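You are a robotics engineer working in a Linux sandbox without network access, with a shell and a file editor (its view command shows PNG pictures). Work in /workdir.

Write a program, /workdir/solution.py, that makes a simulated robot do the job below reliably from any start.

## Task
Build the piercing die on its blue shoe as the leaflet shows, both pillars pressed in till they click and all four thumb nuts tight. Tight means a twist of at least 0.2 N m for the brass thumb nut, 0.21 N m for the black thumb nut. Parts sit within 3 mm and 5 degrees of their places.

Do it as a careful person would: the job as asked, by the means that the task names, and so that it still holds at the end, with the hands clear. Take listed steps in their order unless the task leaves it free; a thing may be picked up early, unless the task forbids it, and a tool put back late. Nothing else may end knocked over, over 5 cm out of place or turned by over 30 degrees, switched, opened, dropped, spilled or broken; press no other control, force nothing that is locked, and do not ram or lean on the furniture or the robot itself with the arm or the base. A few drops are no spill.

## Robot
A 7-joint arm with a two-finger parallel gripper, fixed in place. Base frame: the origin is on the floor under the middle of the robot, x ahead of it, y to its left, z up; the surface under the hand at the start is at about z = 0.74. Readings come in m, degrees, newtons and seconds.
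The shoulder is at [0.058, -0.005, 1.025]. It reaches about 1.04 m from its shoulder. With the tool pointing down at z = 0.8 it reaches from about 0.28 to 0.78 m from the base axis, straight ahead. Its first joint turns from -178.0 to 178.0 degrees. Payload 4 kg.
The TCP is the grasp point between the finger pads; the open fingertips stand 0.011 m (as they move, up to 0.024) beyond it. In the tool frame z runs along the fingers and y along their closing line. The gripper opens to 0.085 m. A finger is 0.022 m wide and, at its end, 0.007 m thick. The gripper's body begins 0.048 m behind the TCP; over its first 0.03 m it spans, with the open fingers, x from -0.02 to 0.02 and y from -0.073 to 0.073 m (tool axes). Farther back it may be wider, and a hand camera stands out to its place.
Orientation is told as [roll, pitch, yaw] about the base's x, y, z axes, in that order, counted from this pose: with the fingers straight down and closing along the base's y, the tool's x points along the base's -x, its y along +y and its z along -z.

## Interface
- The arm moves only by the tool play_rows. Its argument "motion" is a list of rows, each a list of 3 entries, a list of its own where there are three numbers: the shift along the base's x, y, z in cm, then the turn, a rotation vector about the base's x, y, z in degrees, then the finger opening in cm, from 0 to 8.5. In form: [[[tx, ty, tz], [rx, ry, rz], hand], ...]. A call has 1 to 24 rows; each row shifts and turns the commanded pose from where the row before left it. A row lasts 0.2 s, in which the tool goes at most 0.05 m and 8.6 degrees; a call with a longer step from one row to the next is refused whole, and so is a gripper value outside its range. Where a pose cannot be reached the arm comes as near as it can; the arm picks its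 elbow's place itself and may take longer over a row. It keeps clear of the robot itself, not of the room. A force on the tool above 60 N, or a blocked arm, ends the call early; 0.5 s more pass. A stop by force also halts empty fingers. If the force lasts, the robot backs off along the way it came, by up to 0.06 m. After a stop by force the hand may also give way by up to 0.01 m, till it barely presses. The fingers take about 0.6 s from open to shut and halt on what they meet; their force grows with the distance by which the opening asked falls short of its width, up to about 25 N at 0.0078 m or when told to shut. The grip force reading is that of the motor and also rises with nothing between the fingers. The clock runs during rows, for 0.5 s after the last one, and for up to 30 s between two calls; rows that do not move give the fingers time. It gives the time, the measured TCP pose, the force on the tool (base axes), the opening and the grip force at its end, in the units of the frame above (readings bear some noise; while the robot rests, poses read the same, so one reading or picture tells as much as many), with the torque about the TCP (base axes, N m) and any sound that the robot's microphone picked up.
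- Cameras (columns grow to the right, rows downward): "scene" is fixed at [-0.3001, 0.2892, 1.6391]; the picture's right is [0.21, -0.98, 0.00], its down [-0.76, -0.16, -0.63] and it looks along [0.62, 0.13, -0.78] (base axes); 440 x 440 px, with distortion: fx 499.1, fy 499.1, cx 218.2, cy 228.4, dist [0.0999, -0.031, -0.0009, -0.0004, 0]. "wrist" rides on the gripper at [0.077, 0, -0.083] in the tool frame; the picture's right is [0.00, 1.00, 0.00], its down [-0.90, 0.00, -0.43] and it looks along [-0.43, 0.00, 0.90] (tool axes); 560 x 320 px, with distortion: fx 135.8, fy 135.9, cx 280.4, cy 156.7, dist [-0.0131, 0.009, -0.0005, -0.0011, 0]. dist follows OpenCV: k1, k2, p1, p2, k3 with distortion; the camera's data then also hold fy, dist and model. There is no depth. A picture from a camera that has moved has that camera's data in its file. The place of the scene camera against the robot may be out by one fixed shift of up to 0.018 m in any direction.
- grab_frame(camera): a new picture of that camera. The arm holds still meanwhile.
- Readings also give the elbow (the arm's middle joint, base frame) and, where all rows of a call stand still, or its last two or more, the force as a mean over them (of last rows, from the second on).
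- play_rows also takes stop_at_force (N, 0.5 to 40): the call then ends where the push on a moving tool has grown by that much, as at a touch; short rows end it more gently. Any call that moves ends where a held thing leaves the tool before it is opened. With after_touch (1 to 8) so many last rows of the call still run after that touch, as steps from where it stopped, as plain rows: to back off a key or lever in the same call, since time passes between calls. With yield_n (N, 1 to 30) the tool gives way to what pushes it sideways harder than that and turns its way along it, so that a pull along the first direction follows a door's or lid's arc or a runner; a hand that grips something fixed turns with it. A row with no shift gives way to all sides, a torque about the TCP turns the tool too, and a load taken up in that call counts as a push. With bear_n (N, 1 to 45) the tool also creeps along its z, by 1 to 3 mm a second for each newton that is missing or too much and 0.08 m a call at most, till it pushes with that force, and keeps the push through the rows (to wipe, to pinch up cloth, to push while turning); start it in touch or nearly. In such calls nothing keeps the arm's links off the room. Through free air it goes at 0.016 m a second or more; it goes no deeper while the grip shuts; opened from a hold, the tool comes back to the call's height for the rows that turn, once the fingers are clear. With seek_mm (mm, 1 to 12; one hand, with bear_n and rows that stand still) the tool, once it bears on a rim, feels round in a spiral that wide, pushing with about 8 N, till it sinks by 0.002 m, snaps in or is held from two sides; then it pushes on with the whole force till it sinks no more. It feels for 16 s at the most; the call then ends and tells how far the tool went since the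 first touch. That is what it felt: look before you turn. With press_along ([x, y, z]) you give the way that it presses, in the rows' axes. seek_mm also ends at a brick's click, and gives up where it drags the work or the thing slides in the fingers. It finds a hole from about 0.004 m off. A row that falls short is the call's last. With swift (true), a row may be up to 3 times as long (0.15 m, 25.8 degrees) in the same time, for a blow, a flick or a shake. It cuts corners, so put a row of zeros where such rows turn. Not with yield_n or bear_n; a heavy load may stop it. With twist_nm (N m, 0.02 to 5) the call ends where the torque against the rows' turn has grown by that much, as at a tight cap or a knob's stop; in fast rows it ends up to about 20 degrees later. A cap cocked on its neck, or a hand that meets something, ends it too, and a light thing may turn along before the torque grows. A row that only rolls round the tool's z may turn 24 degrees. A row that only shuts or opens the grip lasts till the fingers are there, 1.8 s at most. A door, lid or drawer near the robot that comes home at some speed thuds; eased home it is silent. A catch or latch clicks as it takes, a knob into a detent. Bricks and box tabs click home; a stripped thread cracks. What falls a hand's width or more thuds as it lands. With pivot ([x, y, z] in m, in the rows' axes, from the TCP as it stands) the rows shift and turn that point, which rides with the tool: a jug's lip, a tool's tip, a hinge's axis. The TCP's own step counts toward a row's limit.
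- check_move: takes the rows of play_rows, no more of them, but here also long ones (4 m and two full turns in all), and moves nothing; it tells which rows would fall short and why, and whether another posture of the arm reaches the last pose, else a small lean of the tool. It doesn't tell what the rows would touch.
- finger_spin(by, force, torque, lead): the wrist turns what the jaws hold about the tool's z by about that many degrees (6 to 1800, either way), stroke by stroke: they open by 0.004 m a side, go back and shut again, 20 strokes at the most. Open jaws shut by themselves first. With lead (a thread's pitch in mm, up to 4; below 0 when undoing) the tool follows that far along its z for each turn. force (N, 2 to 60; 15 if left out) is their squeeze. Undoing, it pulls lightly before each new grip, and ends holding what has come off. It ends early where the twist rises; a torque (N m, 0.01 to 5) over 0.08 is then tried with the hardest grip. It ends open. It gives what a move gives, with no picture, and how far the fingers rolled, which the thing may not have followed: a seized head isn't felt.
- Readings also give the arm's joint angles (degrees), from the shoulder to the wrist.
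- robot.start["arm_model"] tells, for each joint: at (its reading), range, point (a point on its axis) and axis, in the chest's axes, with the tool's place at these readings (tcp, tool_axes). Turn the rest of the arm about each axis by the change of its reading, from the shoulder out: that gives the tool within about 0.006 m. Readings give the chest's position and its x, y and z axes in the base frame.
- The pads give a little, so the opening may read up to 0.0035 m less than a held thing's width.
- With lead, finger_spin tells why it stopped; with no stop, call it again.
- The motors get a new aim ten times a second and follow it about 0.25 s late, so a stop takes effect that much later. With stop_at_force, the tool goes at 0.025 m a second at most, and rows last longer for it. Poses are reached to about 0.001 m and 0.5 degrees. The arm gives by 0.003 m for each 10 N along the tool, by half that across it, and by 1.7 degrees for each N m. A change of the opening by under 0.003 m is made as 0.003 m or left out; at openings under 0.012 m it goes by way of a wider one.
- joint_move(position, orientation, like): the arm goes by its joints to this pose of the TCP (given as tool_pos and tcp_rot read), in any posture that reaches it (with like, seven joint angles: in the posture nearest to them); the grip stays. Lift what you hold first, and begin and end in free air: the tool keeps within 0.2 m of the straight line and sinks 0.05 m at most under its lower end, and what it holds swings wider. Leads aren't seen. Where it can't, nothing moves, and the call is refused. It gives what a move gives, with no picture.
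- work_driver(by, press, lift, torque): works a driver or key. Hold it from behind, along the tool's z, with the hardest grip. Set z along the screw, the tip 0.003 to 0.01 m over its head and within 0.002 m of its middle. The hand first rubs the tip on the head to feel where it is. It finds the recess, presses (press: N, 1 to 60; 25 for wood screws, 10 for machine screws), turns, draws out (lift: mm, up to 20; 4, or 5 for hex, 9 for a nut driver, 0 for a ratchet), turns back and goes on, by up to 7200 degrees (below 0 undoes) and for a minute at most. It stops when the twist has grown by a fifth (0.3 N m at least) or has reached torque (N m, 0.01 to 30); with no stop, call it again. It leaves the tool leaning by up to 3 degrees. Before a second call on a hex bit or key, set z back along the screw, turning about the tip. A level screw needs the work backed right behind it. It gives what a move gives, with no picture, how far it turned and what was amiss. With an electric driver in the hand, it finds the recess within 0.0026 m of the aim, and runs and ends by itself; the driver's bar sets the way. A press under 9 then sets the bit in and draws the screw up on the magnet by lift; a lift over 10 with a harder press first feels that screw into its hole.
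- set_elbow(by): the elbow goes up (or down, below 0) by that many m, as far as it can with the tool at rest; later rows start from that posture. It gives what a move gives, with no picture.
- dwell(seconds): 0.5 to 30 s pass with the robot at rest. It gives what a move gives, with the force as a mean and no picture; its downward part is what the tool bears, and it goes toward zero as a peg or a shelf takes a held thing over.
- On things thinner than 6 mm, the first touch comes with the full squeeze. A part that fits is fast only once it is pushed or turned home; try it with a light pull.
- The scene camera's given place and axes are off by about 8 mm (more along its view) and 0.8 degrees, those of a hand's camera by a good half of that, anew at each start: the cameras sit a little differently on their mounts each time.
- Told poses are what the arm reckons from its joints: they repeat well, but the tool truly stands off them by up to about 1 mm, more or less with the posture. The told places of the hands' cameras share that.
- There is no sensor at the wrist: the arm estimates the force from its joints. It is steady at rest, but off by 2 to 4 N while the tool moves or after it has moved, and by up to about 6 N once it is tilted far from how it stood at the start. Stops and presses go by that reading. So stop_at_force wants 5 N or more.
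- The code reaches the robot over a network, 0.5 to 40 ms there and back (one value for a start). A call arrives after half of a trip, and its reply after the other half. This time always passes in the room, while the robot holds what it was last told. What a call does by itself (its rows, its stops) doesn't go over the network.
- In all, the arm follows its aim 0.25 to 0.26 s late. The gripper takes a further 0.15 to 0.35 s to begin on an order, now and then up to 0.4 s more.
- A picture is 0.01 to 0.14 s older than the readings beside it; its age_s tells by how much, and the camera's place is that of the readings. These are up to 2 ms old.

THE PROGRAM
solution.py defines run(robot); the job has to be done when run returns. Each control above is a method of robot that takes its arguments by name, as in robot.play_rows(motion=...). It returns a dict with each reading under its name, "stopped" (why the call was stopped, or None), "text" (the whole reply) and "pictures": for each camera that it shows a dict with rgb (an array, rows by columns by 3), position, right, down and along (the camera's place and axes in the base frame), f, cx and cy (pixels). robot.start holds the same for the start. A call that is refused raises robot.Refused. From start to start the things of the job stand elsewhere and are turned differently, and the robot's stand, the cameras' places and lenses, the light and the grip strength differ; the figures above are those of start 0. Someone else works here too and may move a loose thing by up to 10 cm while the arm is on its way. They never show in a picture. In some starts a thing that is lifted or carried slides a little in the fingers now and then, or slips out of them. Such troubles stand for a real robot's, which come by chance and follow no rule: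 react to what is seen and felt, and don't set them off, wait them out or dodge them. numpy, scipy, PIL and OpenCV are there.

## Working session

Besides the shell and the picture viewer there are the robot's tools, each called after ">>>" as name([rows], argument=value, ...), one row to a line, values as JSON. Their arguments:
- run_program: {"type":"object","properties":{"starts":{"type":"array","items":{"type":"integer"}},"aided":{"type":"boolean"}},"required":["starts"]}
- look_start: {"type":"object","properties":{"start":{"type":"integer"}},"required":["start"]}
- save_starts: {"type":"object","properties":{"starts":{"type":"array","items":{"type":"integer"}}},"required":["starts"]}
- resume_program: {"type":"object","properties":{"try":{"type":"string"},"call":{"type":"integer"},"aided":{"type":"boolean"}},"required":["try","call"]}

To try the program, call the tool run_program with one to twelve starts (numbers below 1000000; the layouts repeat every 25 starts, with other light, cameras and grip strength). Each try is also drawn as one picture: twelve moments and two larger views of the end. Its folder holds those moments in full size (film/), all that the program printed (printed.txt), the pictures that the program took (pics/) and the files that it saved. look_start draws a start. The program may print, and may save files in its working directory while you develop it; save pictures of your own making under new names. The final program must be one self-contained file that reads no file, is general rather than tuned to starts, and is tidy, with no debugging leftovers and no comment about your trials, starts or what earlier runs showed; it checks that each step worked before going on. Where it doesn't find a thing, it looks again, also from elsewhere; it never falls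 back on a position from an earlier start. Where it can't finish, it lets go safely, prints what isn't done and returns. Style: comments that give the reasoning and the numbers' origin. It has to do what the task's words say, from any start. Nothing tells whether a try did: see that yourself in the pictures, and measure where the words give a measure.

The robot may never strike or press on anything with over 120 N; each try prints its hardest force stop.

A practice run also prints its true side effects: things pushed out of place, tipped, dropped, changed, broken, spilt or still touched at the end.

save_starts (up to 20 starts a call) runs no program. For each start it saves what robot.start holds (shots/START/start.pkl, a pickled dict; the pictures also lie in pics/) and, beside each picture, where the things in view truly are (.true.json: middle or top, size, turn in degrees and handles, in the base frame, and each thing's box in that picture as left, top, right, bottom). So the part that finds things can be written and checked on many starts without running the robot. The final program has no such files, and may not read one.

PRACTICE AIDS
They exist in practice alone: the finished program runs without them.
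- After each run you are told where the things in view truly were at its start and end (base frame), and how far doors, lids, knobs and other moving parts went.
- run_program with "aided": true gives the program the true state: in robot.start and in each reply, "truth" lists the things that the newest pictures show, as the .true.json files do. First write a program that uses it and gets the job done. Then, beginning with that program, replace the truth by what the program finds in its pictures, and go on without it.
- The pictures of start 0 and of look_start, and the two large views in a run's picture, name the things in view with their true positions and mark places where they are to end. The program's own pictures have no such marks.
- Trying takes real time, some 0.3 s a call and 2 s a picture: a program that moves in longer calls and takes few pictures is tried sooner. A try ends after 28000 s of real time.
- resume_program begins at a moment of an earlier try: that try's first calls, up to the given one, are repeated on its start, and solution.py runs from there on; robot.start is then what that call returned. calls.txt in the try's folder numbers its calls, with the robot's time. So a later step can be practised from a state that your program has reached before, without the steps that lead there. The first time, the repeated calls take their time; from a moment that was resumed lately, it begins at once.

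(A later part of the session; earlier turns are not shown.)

```bash
cd /workdir/dev/src; cat a_head.py b_arm.py c_view.py
```

```text
"""Builds the piercing die on its blue shoe, in the order of the leaflet."""
import contextlib
import dataclasses
import functools
import itertools

import cv2
import numpy as np
from scipy import ndimage
from scipy.optimize import least_squares
from scipy.spatial.transform import Rotation

MM = 0.001
UP = np.array([0.0, 0.0, 1.0])
TOOL_DOWN = np.diag([-1.0, 1.0, -1.0])  # the tool's axes at roll = pitch = yaw = 0


class Trouble(Exception):
    """A step did not work out; the text says why."""


class Lost(Trouble):
    """A part cannot be found, so that trying again is of no use."""


def unit(v):
    v = np.asarray(v, float)
    return v / np.maximum(np.linalg.norm(v, axis=-1, keepdims=True), 1e-12)


def wrap(degrees):
    return (degrees + 180.0) % 360.0 - 180.0


def turn(axis, degrees):
    return Rotation.from_rotvec(unit(axis) * np.radians(degrees)).as_matrix()


def heading(v):
    return np.degrees(np.arctan2(v[1], v[0]))


def bearing(degrees):
    return np.array([np.cos(np.radians(degrees)), np.sin(np.radians(degrees)), 0.0])


def angle_between(a, b):
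    return np.degrees(np.arccos(np.clip(unit(a) @ unit(b), -1, 1)))


def swing(a, b):
    """The smallest rotation that takes direction a to direction b."""
    axis = np.cross(a, b)
    if np.linalg.norm(axis) < 1e-9:
        axis = np.cross(a, [0.6, 0.8, 0.0])
    return turn(axis, angle_between(a, b))


class Pose:
    """A rigid placement: rotation R, then shift p."""

    def __init__(self, p=(0, 0, 0), R=np.eye(3)):
        self.p, self.R = np.array(p, float), np.array(R, float)

    def __call__(self, points):
        return np.asarray(points, float) @ self.R.T + self.p

    def __matmul__(self, other):
        return Pose(self(other.p), self.R @ other.R)

    def inv(self):
        return Pose(-self.R.T @ self.p, self.R.T)

    def shifted(self, by):
        return Pose(self.p + by, self.R)

    def raised(self, by):
        return self.shifted(UP * by)

    def at_height(self, z):
        return self.raised(z - self.p[2])

    def nudged(self, step):
        """Shifted by step[:3] and turned by the rotation vector step[3:], both in its own axes."""
        return self @ Pose(step[:3], Rotation.from_rotvec(step[3:]).as_matrix())

    def angle_to(self, other):
        return np.degrees(Rotation.from_matrix(other.R @ self.R.T).magnitude())

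    @property
    def axis(self):
        return self.R[:, 2]

    @property
    def yaw(self):
        return heading(self.R[:, 0])

    @property
    def tilt(self):
        return angle_between(self.axis, UP)


def level(p, yaw=0.0):
    return Pose(p, turn(UP, yaw))
# ---------------------------------------------------------------------------------------------
# The arm
# ---------------------------------------------------------------------------------------------

CAMERA_AT = np.array([0.077, 0.0, -0.083])  # in the tool frame
SHOULDER = np.array([0.058, -0.005, 1.025])
UPPER_ARM, FOREARM = 0.4208, 0.3143
FULL_OPEN = 0.085
MOST_ROWS = 24
OUT_OF_REACH = "out of reach"
WRIST_RANGE = 140.0  # the last joint has +-175 degrees; the elbow's swing uses up to 30 of them
WRIST_REACH = (0.255, 0.725)  # by the arm model the wrist can be 0.245 to 0.735 m from the shoulder


def fingertip(width):
    """How far the fingertips stand beyond the TCP. They ride on a 57 mm link, which gives the
    11 mm (open) to 24 mm (nearly shut) of the data sheet."""
    return np.sqrt(0.0572 ** 2 - (width / 2 - 0.005) ** 2) - 0.0326


def tool_pose(p, yaw, pitch=0.0):
    """Fingers down. A positive pitch swings the fingertips towards the camera's side."""
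    return Pose(p, turn(UP, yaw) @ turn([0, 1, 0], pitch) @ TOOL_DOWN)


def tool_yaw(pose):
    """The yaw of a tool whose closing line is about level."""
    return heading(pose.R[:, 1]) - 90.0


def wrist_of(pose):
    """From the shoulder to the middle of the wrist, which lies 0.31 m behind the TCP."""
    return pose.p - 0.31 * pose.axis - SHOULDER


def wrist_angle(pose):
    """About what the last joint reads in this pose: 0 with the camera facing away from the base."""
    return wrap(tool_yaw(pose) - heading(wrist_of(pose)) - 180.0)


def stretch(pose):
    """How awkward the pose is for the arm with its elbow up, but for the last joint: about 0 at
    ease, infinite out of reach."""
    wrist = wrist_of(pose)
    out, reach = np.hypot(*wrist[:2]), np.linalg.norm(wrist)
    if not WRIST_REACH[0] < reach < WRIST_REACH[1] or out < 0.15:
        return np.inf
    rise = np.arctan2(wrist[2], out) + np.arccos((UPPER_ARM ** 2 + reach ** 2 - FOREARM ** 2) / (2 * UPPER_ARM * reach))
    bend = angle_between(wrist - UPPER_ARM * (np.cos(rise) * bearing(heading(wrist)) + np.sin(rise) * UP), pose.axis)
    if bend > 110:  # the sixth joint ends at 117 degrees
        return np.inf
    # A straight wrist makes its two roll joints spin against each other.
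    return 0.5 * max(1 - bend / 15, 0) + 20 * max(reach - WRIST_REACH[1] + 0.025, WRIST_REACH[0] + 0.025 - reach, 0)


def strain(pose):
    """The same with the last joint."""
    wound = abs(wrist_angle(pose)) / WRIST_RANGE
    return stretch(pose) + 0.4 * wound ** 4 if wound <= 1 else np.inf


def drawn_in(pose):
    """The pose, moved towards or away from the shoulder until the arm can get there."""
    outward = bearing(heading(wrist_of(pose)))
    nearby = (pose.shifted(outward * far * MM) for far in sorted(range(-300, 200, 4), key=abs))
    return next((other for other in nearby if stretch(other) < np.inf), pose)


def line(start, end, step, spin=None):
    """Poses from start to end, at most step and 8 degrees apart. The yaw changes by spin (the
    short way if None)."""
    if spin is None:
        spin = wrap(tool_yaw(end) - tool_yaw(start))
    rest = Rotation.from_matrix(start.R.T @ turn(UP, -spin) @ end.R).as_rotvec()
    count = int(np.ceil(max(np.linalg.norm(end.p - start.p) / step,
                            (abs(spin) + np.degrees(np.linalg.norm(rest))) / 8.0, 1e-3) - 1e-6))
    return [Pose(start.p + (end.p - start.p) * t,
                 turn(UP, spin * t) @ start.R @ Rotation.from_rotvec(rest * t).as_matrix())
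            for t in np.arange(1, count + 1) / count]


def within_reach(start, poses, step):
    """The way from start through the poses, drawn in where it has to be."""
    poses = [drawn_in(pose) for pose in poses]
    return [pose for a, b in zip([start] + poses, poses)
            for pose in (line(a, b, step) if np.linalg.norm(b.p - a.p) > 1.2 * step else [b])]


def sweep(start, end, step=0.04):
    """Like line, but on an arc round the base, and without crossing the last joint's stop."""
    arc = wrap(heading(wrist_of(end)) - heading(wrist_of(start)))
    spin = arc + wrist_angle(end) - wrist_angle(start)
    a, b = start.p - SHOULDER, turn(UP, -arc) @ (end.p - SHOULDER)
    length = np.linalg.norm(b - a) + np.radians(abs(arc)) * max(np.hypot(*a[:2]), np.hypot(*b[:2]))
    poses = line(start, end, step * max(np.linalg.norm(end.p - start.p), 1e-6) / max(length, 1e-6), spin)
    shares = np.arange(1, len(poses) + 1) / len(poses)
    return [Pose(SHOULDER + turn(UP, arc * t) @ (a + (b - a) * t), pose.R) for t, pose in zip(shares, poses)]


class Arm:
    """Moves to absolute poses by way of the relative rows, and keeps track of the commanded pose,
    which differs from the measured one while the tool bears on something."""

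    def __init__(self, robot):
        self.robot = robot
        self.opening, self.clicked = FULL_OPEN, False
        self._note(robot.start)

    def _note(self, reply, aim=None):
        rotation = Rotation.from_euler("xyz", reply["tcp_rot"], degrees=True).as_matrix()
        self.pose, self.width = Pose(reply["tool_pos"], rotation @ TOOL_DOWN), reply["width"]
        self.stopped = reply["stopped"] or (OUT_OF_REACH if OUT_OF_REACH in reply["text"] else None)
        self.clicked |= any(sound in str(reply.get("heard")) for sound in ("snap", "click"))
        self.aim = self.pose if aim is None or self.stopped else aim
        if DEBUG: self.reply, self.joints = reply, reply["joint angles"]

    def _rows(self, poses):
        """The rows through the poses, and the pose at which they end. The robot leaves out shifts of
        a few hundredths of a mm, so these are saved up till they make a step of 0.2 mm."""
        rows, last = [], self.aim
        for pose in poses:
            shift = np.round((pose.p - last.p) / (0.2 * MM)) * 0.2 * MM
            spin = np.degrees(Rotation.from_matrix(pose.R @ last.R.T).as_rotvec())
            rows.append([(shift * 100).tolist(), spin.tolist(), self.opening * 100])
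            last = Pose(last.p + shift, pose.R)
        return rows, last

    def play(self, poses, **options):
        """Runs through the poses, a row each. True if nothing stopped it."""
        for first in range(0, len(poses), MOST_ROWS):
            rows, end = self._rows(poses[first:first + MOST_ROWS])
            self._note(self.robot.play_rows(motion=rows, **options), end)
            if self.stopped:
                return False
        return True

    def follow(self, poses):
        """Runs through the poses, which lie in free air, and comes to rest. The joints stick and
        slip by 0.5 mm round the commanded pose, so the reading only gets a share in its estimate."""
        if not self.play(poses + poses[-1:] * 2):
            raise Trouble(f"the arm was held up ({self.stopped})")
        miss = self.pose.p - self.aim.p
        if np.linalg.norm(miss) > 8 * MM:
            raise Trouble("the arm was held up")
        lag = Rotation.from_matrix(self.pose.R @ self.aim.R.T).as_rotvec()
        self.aim = Pose(self.aim.p + 0.35 * miss, Rotation.from_rotvec(0.35 * lag).as_matrix() @ self.aim.R)

    def move(self, end, step=0.02):
        self.follow(line(self.aim, end, step))

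    def jump(self, pose):
        """Goes to a pose high over the table by the joints, into a posture with the elbow on top."""
        like = [heading(wrist_of(pose)), 20, 0, 90, 0, 70, wrist_angle(pose)]
        angles = Rotation.from_matrix(pose.R @ TOOL_DOWN).as_euler("xyz", degrees=True)
        try:
            self._note(self.robot.joint_move(position=pose.p.tolist(), orientation=angles.tolist(), like=like))
        except self.robot.Refused:
            self.play(within_reach(self.aim, sweep(self.aim, pose), 0.04))

    def feel(self, z, force=6.0, step=2 * MM):
        """Goes straight up or down to z, or till the force has changed by that much. True if it was
        stopped. The force reading jumps by several newtons in free air too, so a stop only counts
        when the next one comes at the same height."""
        column = self.aim
        for _ in range(4):
            before = self.pose.p[2]
            rows = line(self.aim, column.at_height(z), max(step, abs(z - self.aim.p[2]) / (MOST_ROWS - 1)))
            if self.play(rows, stop_at_force=force):
                return False
            if "row's line" not in self.stopped:
                break
            self.aim = column.at_height(self.pose.p[2])
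            if abs(self.pose.p[2] - before) < MM:
                break
        return True

    def press(self, force):
        """Pushes down by that force. The arm gives by about 0.5 mm for each newton."""
        self.feel(self.pose.p[2] - (3 + 0.6 * force) * MM, force, MM)

    def seek(self, reach_mm, force):
        """Bears down and feels round for a hole."""
        self.play([self.aim] * 3, bear_n=force, seek_mm=reach_mm, press_along=[0, 0, -1])
        self.aim = self.pose

    def roll(self, degrees, step=13.0, lead=0.0, **options):
        """Turns the tool about its own axis, clockwise from above, and sinks by lead for each turn.
        True if it got round. Rows of over 13 degrees outrun the last joint and swing the elbow."""
        angles = np.linspace(0, degrees, int(np.ceil(abs(degrees) / step)) + 1)[1:]
        return self.play([self.aim @ level(UP * lead * angle / 360, angle) for angle in angles], **options)

    def grip(self, opening):
        self.opening = float(np.clip(opening, 0.0, FULL_OPEN))
        self.play([self.aim])
# ---------------------------------------------------------------------------------------------
# Pictures
# ---------------------------------------------------------------------------------------------


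def box_corners(x, y, z):
    return np.array([[a, b, c] for a in x for b in y for c in z], float)


def finger_boxes(width):
    """Boxes (x, y and z range, tool frame) round one finger and its links, from the data sheet
    and the hand camera's own view of them."""
    inner, tip = width / 2, fingertip(width)
    return [((-0.011, 0.011), (inner, inner + 0.0075), (tip - 0.019, tip)),
            ((-0.008, 0.008), (inner + 0.0075, inner + 0.0105), (tip - 0.019, tip - 0.007)),
            ((-0.011, 0.011), (inner, inner + 0.014), (tip - 0.042, tip - 0.019)),
            ((-0.0195, 0.0195), (inner + 0.001, inner + 0.014), (-0.05, tip - 0.038)),
            ((-0.0135, 0.0135), (inner + 0.014, inner + 0.031), (tip - 0.058, tip - 0.043)),
            ((-0.008, 0.008), (inner + 0.014, min(inner + 0.05, 0.073)), (-0.05, tip - 0.056)),
            ((-0.02, 0.02), (0.0, 0.063 + 0.12 * width), (-0.095, -0.05))]


class View:
    """One picture with its camera. `mount` corrects the told data of the hand camera: its place
    (3), its turn (3), its focal length and the middle of its picture (2)."""

    def __init__(self, picture, tool=None, width=FULL_OPEN, mount=np.zeros(9)):
        self.rgb = np.array(picture["rgb"][..., :3], np.float32)
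        u, _, vt = np.linalg.svd(np.array([picture["right"], picture["down"], picture["along"]], float).T)
        self.told = Pose(picture["position"], u @ vt)
        self.lens = np.array([picture["f"], picture.get("fy", picture["f"]), picture["cx"], picture["cy"]], float)
        self.dist = np.array(picture.get("dist", np.zeros(5)), float)
        self.tool, self.width, self.layers = tool, width, {}
        self.size = np.array(self.rgb.shape[1::-1])
        self.remount(mount)

    def remount(self, mount):
        self.mount, self.camera = mount, self.told.nudged(mount[:6])
        self.focal, self.centre = self.lens[:2] + mount[6], self.lens[2:] + mount[7:]
        self.__dict__.pop("free", None)
        return self

    def free(self):
        """1 where the gripper hides nothing."""
        free = np.zeros(self.rgb.shape[:2], np.uint8)
        free[2:-2, 2:-2] = 1
        if self.tool is not None:
            for x, y, z in finger_boxes(self.width):
                for side in (1, -1):
                    corners = self.project(self.tool(box_corners(x, side * np.array(y), z)))
                    cv2.fillConvexPoly(free, cv2.convexHull(np.clip(corners, -2e3, 2e3).round().astype(np.int32)), 0)
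            free[int(self.centre[1] + 0.68 * self.focal[1]):] = 0
        return cv2.erode(free, np.ones((3, 3), np.uint8))

    def project(self, points):
        q = (np.asarray(points, float) - self.camera.p) @ self.camera.R
        x, y = np.moveaxis(q[..., :2] / np.maximum(q[..., 2:], 1e-3), -1, 0)
        k1, k2, p1, p2 = self.dist[:4]
        # The lens polynomial folds back far outside the picture, so it is held there.
        r2 = np.minimum(x * x + y * y, 1.2 * np.sum((self.size / 2 / self.focal) ** 2))
        gain = 1 + k1 * r2 + k2 * r2 * r2 + np.clip(2 * (p1 * y + p2 * x), -0.1, 0.1)
        return np.stack([x * gain + p2 * r2, y * gain + p1 * r2], -1) * self.focal + self.centre

    def rays(self, pixels):
        matrix = np.array([[self.focal[0], 0, self.centre[0]], [0, self.focal[1], self.centre[1]], [0, 0, 1]])
        xy = cv2.undistortPoints(np.asarray(pixels, float).reshape(-1, 1, 2), matrix, self.dist)[:, 0]
        return unit(np.c_[xy, np.ones(len(xy))] @ self.camera.R.T)

    def onto(self, pixels, z):
        """Where the pixels' rays meet the level plane at z."""
        rays = self.rays(pixels)
        return self.camera.p + rays * ((z - self.camera.p[2]) / np.minimum(rays[:, 2:], -1e-3))

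    def sample(self, pixels, image=None, how=cv2.INTER_LINEAR):
        """The image's values at the pixels (the picture's own by default)."""
        image = self.rgb if image is None else image
        grid = np.clip(pixels, -1e4, 1e4).astype(np.float32)
        count = grid.size // 2
        # remap wants a map of fewer than 32767 rows and columns.
        rows = np.resize(grid, (count // 1024 + 1, 1024, 2))
        values = cv2.remap(image, rows, None, how).reshape((-1,) + image.shape[2:])
        return values[:count].reshape(grid.shape[:-1] + image.shape[2:])

    def slopes(self):
        """The colour structure tensor (xx, xy, yy), relative to the brightness around."""
        smooth = cv2.GaussianBlur(self.rgb, (0, 0), 0.6)
        scale = 8 * (cv2.GaussianBlur(self.rgb.mean(2), (0, 0), 2)[..., None] + 25)
        dx, dy = cv2.Sobel(smooth, -1, 1, 0) / scale, cv2.Sobel(smooth, -1, 0, 1) / scale
        return np.dstack([(dx * dx).sum(2), (dx * dy).sum(2), (dy * dy).sum(2)])

    def tint(self):
        """log(red / green) and log(green / blue), which are the same in light and shade, and log(green)."""
        logs = np.log(cv2.GaussianBlur(self.rgb, (0, 0), 0.7) + 8)
        return np.dstack([logs[..., :2] - logs[..., 1:], logs[..., 1]])

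    def colours(self, wood):
        """Tells the materials apart by their tint against that of the board, which takes out the
        camera's colour cast. The two ratios differ from the board's by about: table -0.06 -0.11,
        rack 0.07 0.03, steel -0.18 -0.3, black -0.21 -0.39, blue -0.4 -0.57, brass 0 0.3, red 0.7 -0.2."""
        red, yellow, light = np.moveaxis(self.tint - wood, -1, 0)
        pale = -(red + yellow)
        blue = ramp(pale, 0.72, 0.85)
        grey = ramp(pale, 0.28, 0.4) * (1 - blue)
        # Round steel mostly mirrors the wood, and is only a little paler than the wood round it.
        around = cv2.medianBlur(np.clip(100 * (pale + 1), 0, 255).astype(np.uint8), 25) / 100 - 1
        self.layers = {"red": ramp(red, 0.25, 0.45), "brass": ramp(yellow - 0.5 * red, 0.08, 0.22), "blue": blue,
                       "grey": grey, "black": grey * (0.6 + 0.4 * ramp(-light, 0.15, 0.4)),
                       "steel": np.maximum(grey, ramp(pale - around, 0.07, 0.18) * (around < 0.25) * (1 - blue)),
                       "board": ramp(-pale, -0.12, -0.06), "rack": ramp(red, 0.02, 0.06) * ramp(-red, -0.3, -0.2)}
        return self

    def clear_of(self, things, outlined=()):
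        """1 where none of the things is in the picture, nor an edge of the outlined ones."""
        clear = np.ones(self.rgb.shape[:2], np.uint8)
        for thing in things:
            for solid in thing.shape.solids:
                points = thing.pose(np.vstack([rim_of(solid, z) for z in np.linspace(*solid[5:], 5)]))
                points = points[(points - self.camera.p) @ self.camera.axis > 0.01]
                if len(points):
                    cv2.fillConvexPoly(clear, cv2.convexHull(self.project(points).round().astype(np.int32)), 0)
        for thing in outlined:
            points, tangents, visible = thing.shape.outline(thing.pose.inv()(self.camera.p)[None])
            dashes = thing.pose(points[0, :, None] + tangents[:, None] * [[-0.5], [0.5]] * thing.shape.spacing)
            dashes = dashes[visible[0] & np.all((dashes - self.camera.p) @ self.camera.axis > 0.02, 1)]
            cv2.polylines(clear, self.project(dashes).round().astype(np.int32), False, 0, 2)
        return cv2.erode(clear, np.ones((3, 3), np.uint8))

    def sees(self, pixels):
        return self.sample(pixels, self.free, cv2.INTER_NEAREST) > 0

    def pixel_size(self, point):
        return np.linalg.norm(point - self.camera.p) / self.focal[0]


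class Grid:
    """A level map: cell (row, column) lies at frame([column, row] * cell - half)."""

    def __init__(self, frame, half, cell):
        self.frame, self.cell = frame, cell
        self.half = np.round(np.array(half) / cell) * cell
        x, y = (np.arange(-h, h + cell / 2, cell) for h in self.half)
        self.local = np.stack(np.meshgrid(x, y), -1)

    def points(self, z):
        points = self.local @ self.frame.R[:, :2].T + self.frame.p
        points[..., 2] = z
        return points

    def at(self, column_row, z):
        return self.frame(np.r_[np.array(column_row) * self.cell - self.half, 0.0]) * [1, 1, 0] + z * UP

    def warp(self, view, image, z):
        """The image as if it were painted on the level plane at z, and where that is in view."""
        pixels = view.project(self.points(z))
        return view.sample(pixels, image), view.sees(pixels)

    def fuse(self, views, images, z):
        """One map from several views; each place comes from those that see it most from above."""
        total, weights = 0.0, 1e-20
        for view, image in zip(views, images):
            values, seen = self.warp(view, image, z)
            weight = seen * unit(view.camera.p - self.points(z))[..., 2] ** 16
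            total, weights = total + values * weight, weights + weight
        return (total / weights).astype(np.float32)


def ramp(value, low, high):
    return np.clip((value - low) / (high - low), 0, 1).astype(np.float32)


def blueness(rgb):
    """Above 0 on blue paint, about -0.05 on steel and -0.25 on wood, whatever the brightness."""
    return (rgb[..., 2] - rgb[..., 0]) / (rgb.sum(-1) + 20)


def best_matches(grid, z, layer, paint, reach, yaws, count=1):
    """Slides a pattern over a map. paint(x, y) gives its weights in the thing's own axes, out to
    reach. Returns the poses and scores of the best matches that lie apart from each other."""
    steps = np.arange(-int(reach / grid.cell), int(reach / grid.cell) + 1) * grid.cell
    u, v = np.meshgrid(steps, steps)
    scores = np.array([cv2.filter2D(layer, -1, paint(c * u + s * v, c * v - s * u).astype(np.float32),
                                    borderType=cv2.BORDER_CONSTANT) for c, s, _ in map(bearing, yaws)])
    best, matches = scores.max(0), []
    for _ in range(count):
        _, score, _, cell = cv2.minMaxLoc(best)
        matches.append((level(grid.at(cell, z), grid.frame.yaw + yaws[scores[:, cell[1], cell[0]].argmax()]), score))
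        cv2.circle(best, cell, int(np.clip(0.5 * reach, 0.012, 0.03) / grid.cell), -1.0, -1)
    return matches


def mean_over(mask):
    return mask / max(mask.sum(), 1)


def inside(x, y, length, width, margin=0.0):
    return (np.abs(x) < length / 2 + margin) & (np.abs(y) < width / 2 + margin)
```

```bash
cd /workdir/dev/src; cat d_shapes.py e_fit.py
```

```text
# ---------------------------------------------------------------------------------------------
# Shapes. Sizes are in mm, measured on the parts with the hand camera and the gripper.
# ---------------------------------------------------------------------------------------------


def box(length, width, low, high, x=0.0, y=0.0):
    return np.array([x, y, length / 2, width / 2, 0.0, low, high]) * MM


def rod(radius, low, high, x=0.0, y=0.0):
    return np.array([x, y, 0.0, 0.0, radius, low, high]) * MM


def bores(radius, z, places):
    return [rod(radius, z, z, x, y) for x, y in places]


def row(*xs):
    return [(x, 0.0) for x in xs]


def ring_points(solid, z, spacing):
    """Points round a box or rod at height z, and the direction of its outline there."""
    x, y, hx, hy, radius = solid[:5]
    if radius:
        count = max(12, int(2 * np.pi * radius / spacing))
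        a = np.arange(count) * 2 * np.pi / count
        return (np.c_[x + radius * np.cos(a), y + radius * np.sin(a), 0 * a + z],
                np.c_[-np.sin(a), np.cos(a), 0 * a])
    corners = np.array([[x - hx, y - hy, z], [x + hx, y - hy, z], [x + hx, y + hy, z], [x - hx, y + hy, z]])
    sides = [line_points(corners[i - 1], corners[i], spacing) for i in range(4)]
    return tuple(np.vstack(part) for part in zip(*sides))


def rim_of(solid, z):
    """Points whose hull is the outline of a box or rod at height z."""
    x, y, hx, hy, radius = solid[:5]
    return ring_points(solid, z, 4 * MM)[0] if radius else box_corners((x - hx, x + hx), (y - hy, y + hy), [z])


def line_points(a, b, spacing):
    count = max(1, int(round(np.linalg.norm(b - a) / spacing)))
    return a + ((np.arange(count) + 0.5) / count)[:, None] * (b - a), np.tile(unit(b - a), (count, 1))


def skin_points(solid, spacing):
    """Points all over the surface of a box or rod."""
    x, y, hx, hy, radius, low, high = solid
    if not radius:
        ranges = (x - hx, x + hx), (y - hy, y + hy), (low, high)
        axes = [np.linspace(a, b, int(np.ceil((b - a) / spacing)) + 1) for a, b in ranges]
        points = np.stack(np.meshgrid(*axes), -1).reshape(-1, 3)
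        return points[np.any((points == points.min(0)) | (points == points.max(0)), 1)]
    heights = np.linspace(low, high, int(np.ceil((high - low) / spacing)) + 1)
    walls = [ring_points(solid, z, spacing)[0] for z in heights]
    ends = [ring_points(np.r_[x, y, 0, 0, r], z, spacing)[0]
            for r in np.arange(radius - spacing, 0, -spacing) for z in (low, high)]
    return np.vstack(walls + ends)


class Shape:
    """Upright boxes and rods in a thing's own axes, with the rims of its holes."""

    def __init__(self, name, colour, solids, rims=(), spacing=3.0):
        self.name, self.colour = name, colour
        self.solids, self.spacing = np.array(solids), spacing * MM
        self.round = bool(self.solids[:, 4].all())
        reach = self.solids[:, 2:4] + self.solids[:, 4:5]
        self.low = np.r_[(self.solids[:, :2] - reach).min(0), self.solids[:, 5].min()]
        self.high = np.r_[(self.solids[:, :2] + reach).max(0), self.solids[:, 6].max()]
        self.middle = (self.low + self.high) / 2
        self.size = self.high - self.low
        self.radius = np.linalg.norm(self.size) / 2
        lines = [ring_points(s, z, self.spacing) for s in self.solids for z in s[5:]]
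        lines += [ring_points(rim, rim[5], min(self.spacing, 3 * MM)) for rim in rims]
        for x, y, hx, hy, _, low, high in self.solids[self.solids[:, 4] == 0]:
            lines += [line_points(corner + low * UP, corner + high * UP, self.spacing)
                      for corner in box_corners((x - hx, x + hx), (y - hy, y + hy), (0,))]
        self.points, self.tangents = (np.vstack(part) for part in zip(*lines))

    def skin(self):
        return np.vstack([skin_points(solid, 5 * MM) for solid in self.solids])

    def corners(self):
        """The points that it can rest on."""
        return np.vstack([ring_points(solid, z, 4 * MM)[0] for solid in self.solids
                          for z in np.linspace(*solid[5:], 2 + int((solid[6] - solid[5]) / 0.012) * self.round)])

    def distance(self, points):
        """From the points (own axes) to the surface; below 0 inside."""
        nearest = np.inf
        for x, y, hx, hy, radius, low, high in self.solids:
            u, v = np.abs(points[..., 0] - x) - hx, np.abs(points[..., 1] - y) - hy
            side = np.hypot(np.maximum(u, 0), np.maximum(v, 0)) + np.minimum(np.maximum(u, v), 0) - radius
            end = np.maximum(low - points[..., 2], points[..., 2] - high)
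            nearest = np.minimum(nearest, np.hypot(np.maximum(side, 0), np.maximum(end, 0))
                                 + np.minimum(np.maximum(side, end), 0))
        return nearest

    def blocks(self, eye, points, grow=-0.15 * MM):
        """Whether the shape is in the way from the eye to each point (own axes). It is shrunk a
        little so that it does not hide its own edges."""
        ray = points - eye
        ray = np.where(np.abs(ray) < 1e-9, 1e-9, ray)
        hit = np.zeros(ray.shape[:-1], bool)
        for x, y, hx, hy, radius, low, high in self.solids:
            half = np.array([hx + radius, hy + radius, (high - low) / 2]) + grow
            start = eye - [x, y, (low + high) / 2]
            a, b = (-half - start) / ray, (half - start) / ray
            enter, leave = np.minimum(a, b).max(-1), np.maximum(a, b).min(-1)
            if radius:
                squared = np.sum(ray[..., :2] ** 2, -1)
                closest = -np.sum(start[..., :2] * ray[..., :2], -1) / squared
                chord = closest ** 2 - (np.sum(start[..., :2] ** 2, -1) - half[0] ** 2) / squared
                chord = np.where(chord > 0, np.sqrt(np.abs(chord)), -1.0)
                enter, leave = np.maximum(enter, closest - chord), np.minimum(leave, closest + chord)
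            hit |= np.maximum(enter, 0) < np.minimum(leave, 1)
        return hit

    def outline(self, eyes):
        """Edge points and their directions as seen from each of the eyes (own axes, shape (n, 3)):
        the fixed edges and the flanks of the rods. Also tells which of them are in sight."""
        points = [np.broadcast_to(self.points, (len(eyes),) + self.points.shape)]
        for x, y, _, _, radius, low, high in self.solids[self.solids[:, 4] > 0]:
            towards = eyes[:, :2] - [x, y]
            spread = np.arccos(np.minimum(radius / np.linalg.norm(towards, axis=1), 1))
            heights = line_points(low * UP, high * UP, self.spacing)[0]
            for side in (1, -1):
                a = np.arctan2(towards[:, 1], towards[:, 0]) + side * spread
                points.append(np.c_[x + radius * np.cos(a), y + radius * np.sin(a), 0 * a][:, None] + heights)
        points = np.concatenate(points, 1)
        tangents = np.vstack([self.tangents, np.tile(UP, (points.shape[1] - len(self.tangents), 1))])
        return points, tangents, ~self.blocks(eyes[:, None], points)


class Part(Shape):
    """A part of the die; its frame is on the face that it will sit on. The fingers take its first
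    solid, `depth` mm down from the top."""

    def __init__(self, name, colour, solids, rims=(), spacing=3.0, depth=8.0):
        super().__init__(name, colour, solids, rims, spacing)
        _, _, _, half_width, radius, self.foot, self.top = self.solids[0]
        self.width, self.depth = 2 * (half_width + radius), depth * MM
        self.reversible = len(solids) == 1 and self.round
        self.centre = self.middle if self.round else UP * self.top / 2  # a plate's studs don't count
        self.long = self.round and self.size[2] > 0.05
        self.stands = self.low[2] == 0  # those with a shaft need a hole to stand in


class Thing:
    def __init__(self, shape, pose):
        self.shape, self.pose = shape, pose

    @property
    def middle(self):
        return self.pose(self.shape.middle)

    def distance(self, points):
        return self.shape.distance((points - self.pose.p) @ self.pose.R)

    def hides(self, eye, points, grow=0.0):
        own = self.pose.inv()
        return self.shape.blocks(own(eye), own(points), grow)


# The shoe's frame is on its top face: x along it, y towards the stop pin, away from the stripe.
SHOE = Shape("shoe", "blue", [box(250, 110, -22, 0), box(229, 6.4, 0, 1, y=-48.4),
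                              rod(3.9, 0, 39, -50), rod(3.9, 0, 39, 50)],
             bores(9.1, 0, row(-100, 100)) + bores(2.6, 0, [(0, 32)]), spacing=6)
STRIPE = Shape("stripe", "brass", SHOE.solids[1:2], spacing=50)
BOARD = Shape("board", None, [box(800, 370, -12, 0)], spacing=15)
TABLE = Shape("table", None, [box(3000, 3000, -50, 0)], spacing=500)
# The leaflet's frame is on its foot line, with z up along its face, which leans back by 30 degrees.
LEAFLET = Shape("leaflet", None, [box(460, 150, 0, 320, y=75)], spacing=100)

PIN = Part("stop pin", "steel", [rod(7, 0, 21), rod(6, 21, 22), rod(2.5, -16, 0)], depth=18)
BLOCK = Part("die block", "grey", [box(128, 44, 0, 16)],
             bores(3.7, 16, row(-50, 50)) + bores(7.7, 16, row(-26, 0, 26)), spacing=5, depth=14)
BUTTON = Part("die button", "brass", [rod(7.8, 0, 16)], bores(3.2, 16, row(0)) + bores(3.2, 0, row(0)))
STRIPPER = Part("stripper plate", "grey", [box(128, 36, 0, 13)],
                bores(3.7, 13, row(-50, 50)) + bores(3.2, 13, row(-26, 0, 26)), spacing=5, depth=11)
BRASS_NUT = Part("brass thumb nut", "brass", [rod(12.8, 5, 14), rod(8, 0, 5)],
                 bores(3.5, 14, row(0)) + bores(3.5, 0, row(0)), depth=12)
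PILLAR = Part("guide pillar", "steel", [rod(9.2, 5, 105), rod(15, 0, 5), rod(9, -18, 0)], spacing=4, depth=40)
SPRING = Part("die spring", "red", [rod(15.5, 0, 55)], bores(10.2, 55, row(0)) + bores(10.2, 0, row(0)),
              spacing=4, depth=20)
HOLDER = Part("punch holder", "blue", [box(240, 46, 0, 18), rod(3.9, 18, 46, -50), rod(3.9, 18, 46, 50)],
              bores(9.4, 18, row(-100, 100)) + bores(2.7, 18, row(-26, 0, 26)), spacing=6, depth=16)
PUNCH = Part("piercing punch", "steel", [rod(6.5, 0, 10), rod(2.5, -56, 0)], depth=9)
SHANK = Part("shank plate", "grey", [box(128, 36, 0, 20), rod(12, 20, 55)],
             bores(3.7, 20, row(-50, 50)), spacing=5, depth=17)
BLACK_NUT = Part("black thumb nut", "black", [rod(14.8, 5, 14), rod(9, 0, 5)],
                 bores(3.5, 14, row(0)) + bores(3.5, 0, row(0)), depth=12)

TIGHT = {BRASS_NUT: 0.2, BLACK_NUT: 0.21}  # N m, from the task

# The rack's holes, and how high a part's frame stands over the rack when it is in its hole (mm).
RACK_PLACES = [(PIN, (72.5, 32.5, 0)), (PILLAR, (7.5, 32.5, 0)), (PILLAR, (-62.5, 32.5, 0)),
               (PUNCH, (52.5, -37.5, 26)), (PUNCH, (-7.5, -37.5, 26)), (PUNCH, (-67.5, -37.5, 26))]

RACK = Shape("rack", "rack", [box(195, 125, -30, 0)],
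             [rod(part.solids[-1, 4] / MM, 0, 0, x, y) for part, (x, y, _) in RACK_PLACES], spacing=6)

# The leaflet's steps: the part, its places on the shoe, the height of its seat, and how far over
# the seat it begins to go into its hole or onto its studs (all in mm).
STEPS = [(PIN, [(0, 32)], 0, 16), (BLOCK, row(0), 0, 39), (BUTTON, row(-26, 0, 26), 0, 16),
         (STRIPPER, row(0), 16, 23), (BRASS_NUT, row(-50, 50), 29, 10), (PILLAR, row(-100, 100), 0, 18),
         (SPRING, row(-100, 100), 5, 100), (HOLDER, row(0), 60, 45), (PUNCH, row(-26, 0, 26), 78, 56),
         (SHANK, row(0), 78, 28), (BLACK_NUT, row(-50, 50), 98, 8)]
# ---------------------------------------------------------------------------------------------
# Fitting shapes to the edges in pictures
# ---------------------------------------------------------------------------------------------

NO_SHIFT = np.zeros((1, 3))


class Edges:
    """The edges of a thing in one view, each paired with the nearest step in colour."""

    def __init__(self, view, thing, radius, others=()):
        self.view = view
        eye = view.camera.p
        points, tangents, visible = thing.shape.outline(thing.pose.inv()(eye)[None])
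        points, tangents = points[0, visible[0]], tangents[visible[0]]
        world = thing.pose(points)
        pixels = view.project(world)
        along = view.project(thing.pose(points + 0.1 * MM * tangents)) - pixels
        # An edge that points at the camera has no direction in the picture.
        keep = view.sees(pixels) & (np.linalg.norm(along, axis=1) * view.pixel_size(thing.middle) > 0.03 * MM)
        for other in others:
            if other is not thing and keep.any():
                keep &= ~other.hides(eye, world + unit(eye - world) * MM)
        self.expected = int(keep.sum())
        points, pixels, normals = points[keep], pixels[keep], unit(along[keep])[:, ::-1] * [1, -1]
        offsets, found = self.steps(view, pixels, normals, radius)
        self.points, self.normals = points[found], normals[found]
        self.pixels = (pixels + offsets[:, None] * normals)[found]

    @staticmethod
    def steps(view, pixels, normals, radius):
        """How far along each normal the colour changes fastest, and whether that is a clear step."""
        if not len(pixels):
            return np.zeros(0), np.zeros(0, bool)
        s = np.arange(-radius - 1, radius + 1.01, 0.25)
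        profile = view.sample(pixels[:, None] + s[:, None] * normals[:, None], how=cv2.INTER_CUBIC)
        slope = cv2.GaussianBlur(np.linalg.norm(profile[:, 4:] - profile[:, :-4], axis=2), (5, 1), 1.2)
        s = s[3:-3]
        before, here, after = slope[:, :-2], slope[:, 1:-1], slope[:, 2:]
        peaks = np.where((here >= before) & (here > after), here * np.exp(-0.5 * (s / radius) ** 2), 0)
        best = np.arange(len(pixels)), peaks.argmax(1)
        a, b, c = before[best], here[best], after[best]
        offsets = s[best[1]] + 0.25 * np.clip((a - c) / (2 * (a - 2 * b + c) - 1e-9), -1, 1)
        # The grain of the wood changes a pixel by up to about 6 % from its neighbour.
        return offsets, (peaks[best] > 0) & (b > 3 + 0.08 * profile.mean((1, 2)))

    def misses(self, pose):
        """In pixels, across the edges."""
        return np.sum((self.view.project(pose(self.points)) - self.pixels) * self.normals, 1)


def evidence(view, thing, shifts, others):
    """For each shift of the thing, sums and counts over its edge points in sight: how well they lie
    on steps in colour that run their way, and how much of its colour is just inside and just
    outside of its outline."""
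    eye, own = view.camera.p, thing.pose.inv()(view.camera.p)
    points, tangents, visible = thing.shape.outline(own[None])
    points, tangents = points[0, visible[0]], tangents[visible[0]]
    keep = np.ones(len(points), bool)
    for other in others:
        keep &= ~other.hides(eye, thing.pose(points + unit(own - points) * 2 * MM))
    points, tangents = points[keep], tangents[keep]
    tx, ty = unit(view.project(thing.pose(points + 0.1 * MM * tangents)) - view.project(thing.pose(points))).T
    pixels = view.project(thing.pose(points) + shifts[:, None])
    xx, xy, yy = np.moveaxis(view.sample(pixels, view.slopes), -1, 0)
    across = np.sqrt(np.maximum((ty * ty - tx * tx) * (xx - yy) - 4 * tx * ty * xy, 0))
    seen = view.sees(pixels)
    sums = [(np.sum(seen * across / (across + 0.1), 1), seen.sum(1))]
    if thing.shape.colour not in view.layers:
        return np.array(sums + [np.zeros_like(sums[0])] * 2)
    aside = unit(np.cross(tangents, own - points)) * 1.5 * view.pixel_size(thing.middle)
    beside = np.stack([points + aside, points - aside])
    covered = thing.shape.blocks(own, own + 3 * (beside - own), 0.0)
    on_outline = covered[0] != covered[1]
    for side in (covered & on_outline, ~covered & on_outline):
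        values = view.sample(view.project(thing.pose(beside[side]) + shifts[:, None]), view.layers[thing.shape.colour])
        weights = seen[:, np.nonzero(side)[1]]
        sums.append((np.sum(values * weights, 1), weights.sum(1)))
    return np.array(sums)


def search(things, views, shifts, others=(), ground=None):
    """The best of the things (poses of one shape), each tried with all the shifts, and its score:
    about 0.6 for a thing that is there, under 0.3 for none. With a ground, they rest on it."""
    best = (things[0], -1.0)
    for thing in things if views else ():
        moves = shifts if ground is None else ground.rest(thing, shifts)
        # What is hidden is worked out once, in the middle of the shifts.
        central = moves[np.linalg.norm(shifts, axis=1).argmin()]
        thing = Thing(thing.shape, thing.pose.shifted(central))
        sums, counts = np.sum([evidence(view, thing, moves - central, others) for view in views], 0).swapaxes(0, 1)
        edge, within, without = sums / (counts + 0.1 * counts.max(1, keepdims=True) + 3)
        scores = 0.7 * edge + 0.3 * (within - without) if counts[1].any() else edge
        if scores.max() > best[1]:
            best = (Thing(thing.shape, thing.pose.shifted(moves[scores.argmax()] - central)), scores.max())
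    return best


def lattice(reach, step, heights=(0.0,)):
    """Level shifts within reach."""
    steps = np.arange(-round(reach / step), round(reach / step) + 1) * step
    shifts = box_corners(steps, steps, heights)
    return shifts[np.hypot(shifts[:, 0], shifts[:, 1]) < reach + step / 2]


def solve(misses, slack, start, radius):
    """Robust least squares for a step whose parts are expected to be within slack (0: fixed)."""
    free = slack > 0

    def spread(x):
        step = np.zeros(len(slack))
        step[free] = x * slack[free]
        return step

    def residuals(x):
        scaled = misses(spread(x)) / (radius / 5)
        return np.r_[np.sign(scaled) * np.sqrt(np.log1p(scaled ** 2)), x]

    return spread(least_squares(residuals, start[free] / slack[free], max_nfev=12).x)


def slack_of(shift_mm, turn_degrees):
    return np.r_[np.broadcast_to(shift_mm, 3) * MM, np.radians(np.broadcast_to(turn_degrees, 3))]


def refine(thing, views, slack, others=(), radii=(3, 2, 1.5), axes=None):
    """Fits the thing's pose to the views; it may move by about slack in the given axes (its own by
    default). Returns the pose and the share of its edges that lie within 0.7 px of a step."""
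    axes = axes or Pose(thing.middle, thing.pose.R)
    carried = axes.inv() @ thing.pose
    step, pose = np.zeros(6), thing.pose
    for radius in radii:
        edges = [Edges(view, Thing(thing.shape, pose), radius, [o for o in others if o is not thing])
                 for view in views]
        step = solve(lambda x: np.concatenate([e.misses(axes.nudged(x) @ carried) for e in edges]),
                     slack, step, radius)
        pose = axes.nudged(step) @ carried
    close = sum(np.sum(np.abs(e.misses(pose)) < 0.7) for e in edges)
    return pose, close / max(sum(e.expected for e in edges), 8)


def calibrate(shoe, views):
    """Fits the shoe's place (its height is known) and the hand camera's mount together, and
    returns the mount. The mount turns with the hand and the shoe does not, so views from
    several sides tell the two apart."""
    def misses(x):
        shoe.pose = start.nudged(x[:6])
        for view in views:
            view.remount(x[6:])
        return np.concatenate([e.misses(shoe.pose) for e in edges])

    slack = np.r_[slack_of((20, 20, 0), (0, 0, 10)), slack_of(5, 1), 1, 1, 1]
    start, step = shoe.pose, np.r_[np.zeros(6), views[0].mount]
    # Until the mount is known, the shoe seems to be somewhere else in each view.
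    seeming = [search([shoe], [view], lattice(0.024, 0.002, np.arange(-4, 5) * 0.003))[0] for view in views]
    edges = [Edges(view, Thing(SHOE, refine(guess, [view], slack_of(4, 1))[0]), 1.5)
             for view, guess in zip(views, seeming)]
    for radius in (30, 8, 3, 1.5, 1.5):
        step = solve(misses, slack, step, radius)
        misses(step)
        if radius <= 3:
            edges = [Edges(view, shoe, 1.5) for view in views]
    return step[6:]
```

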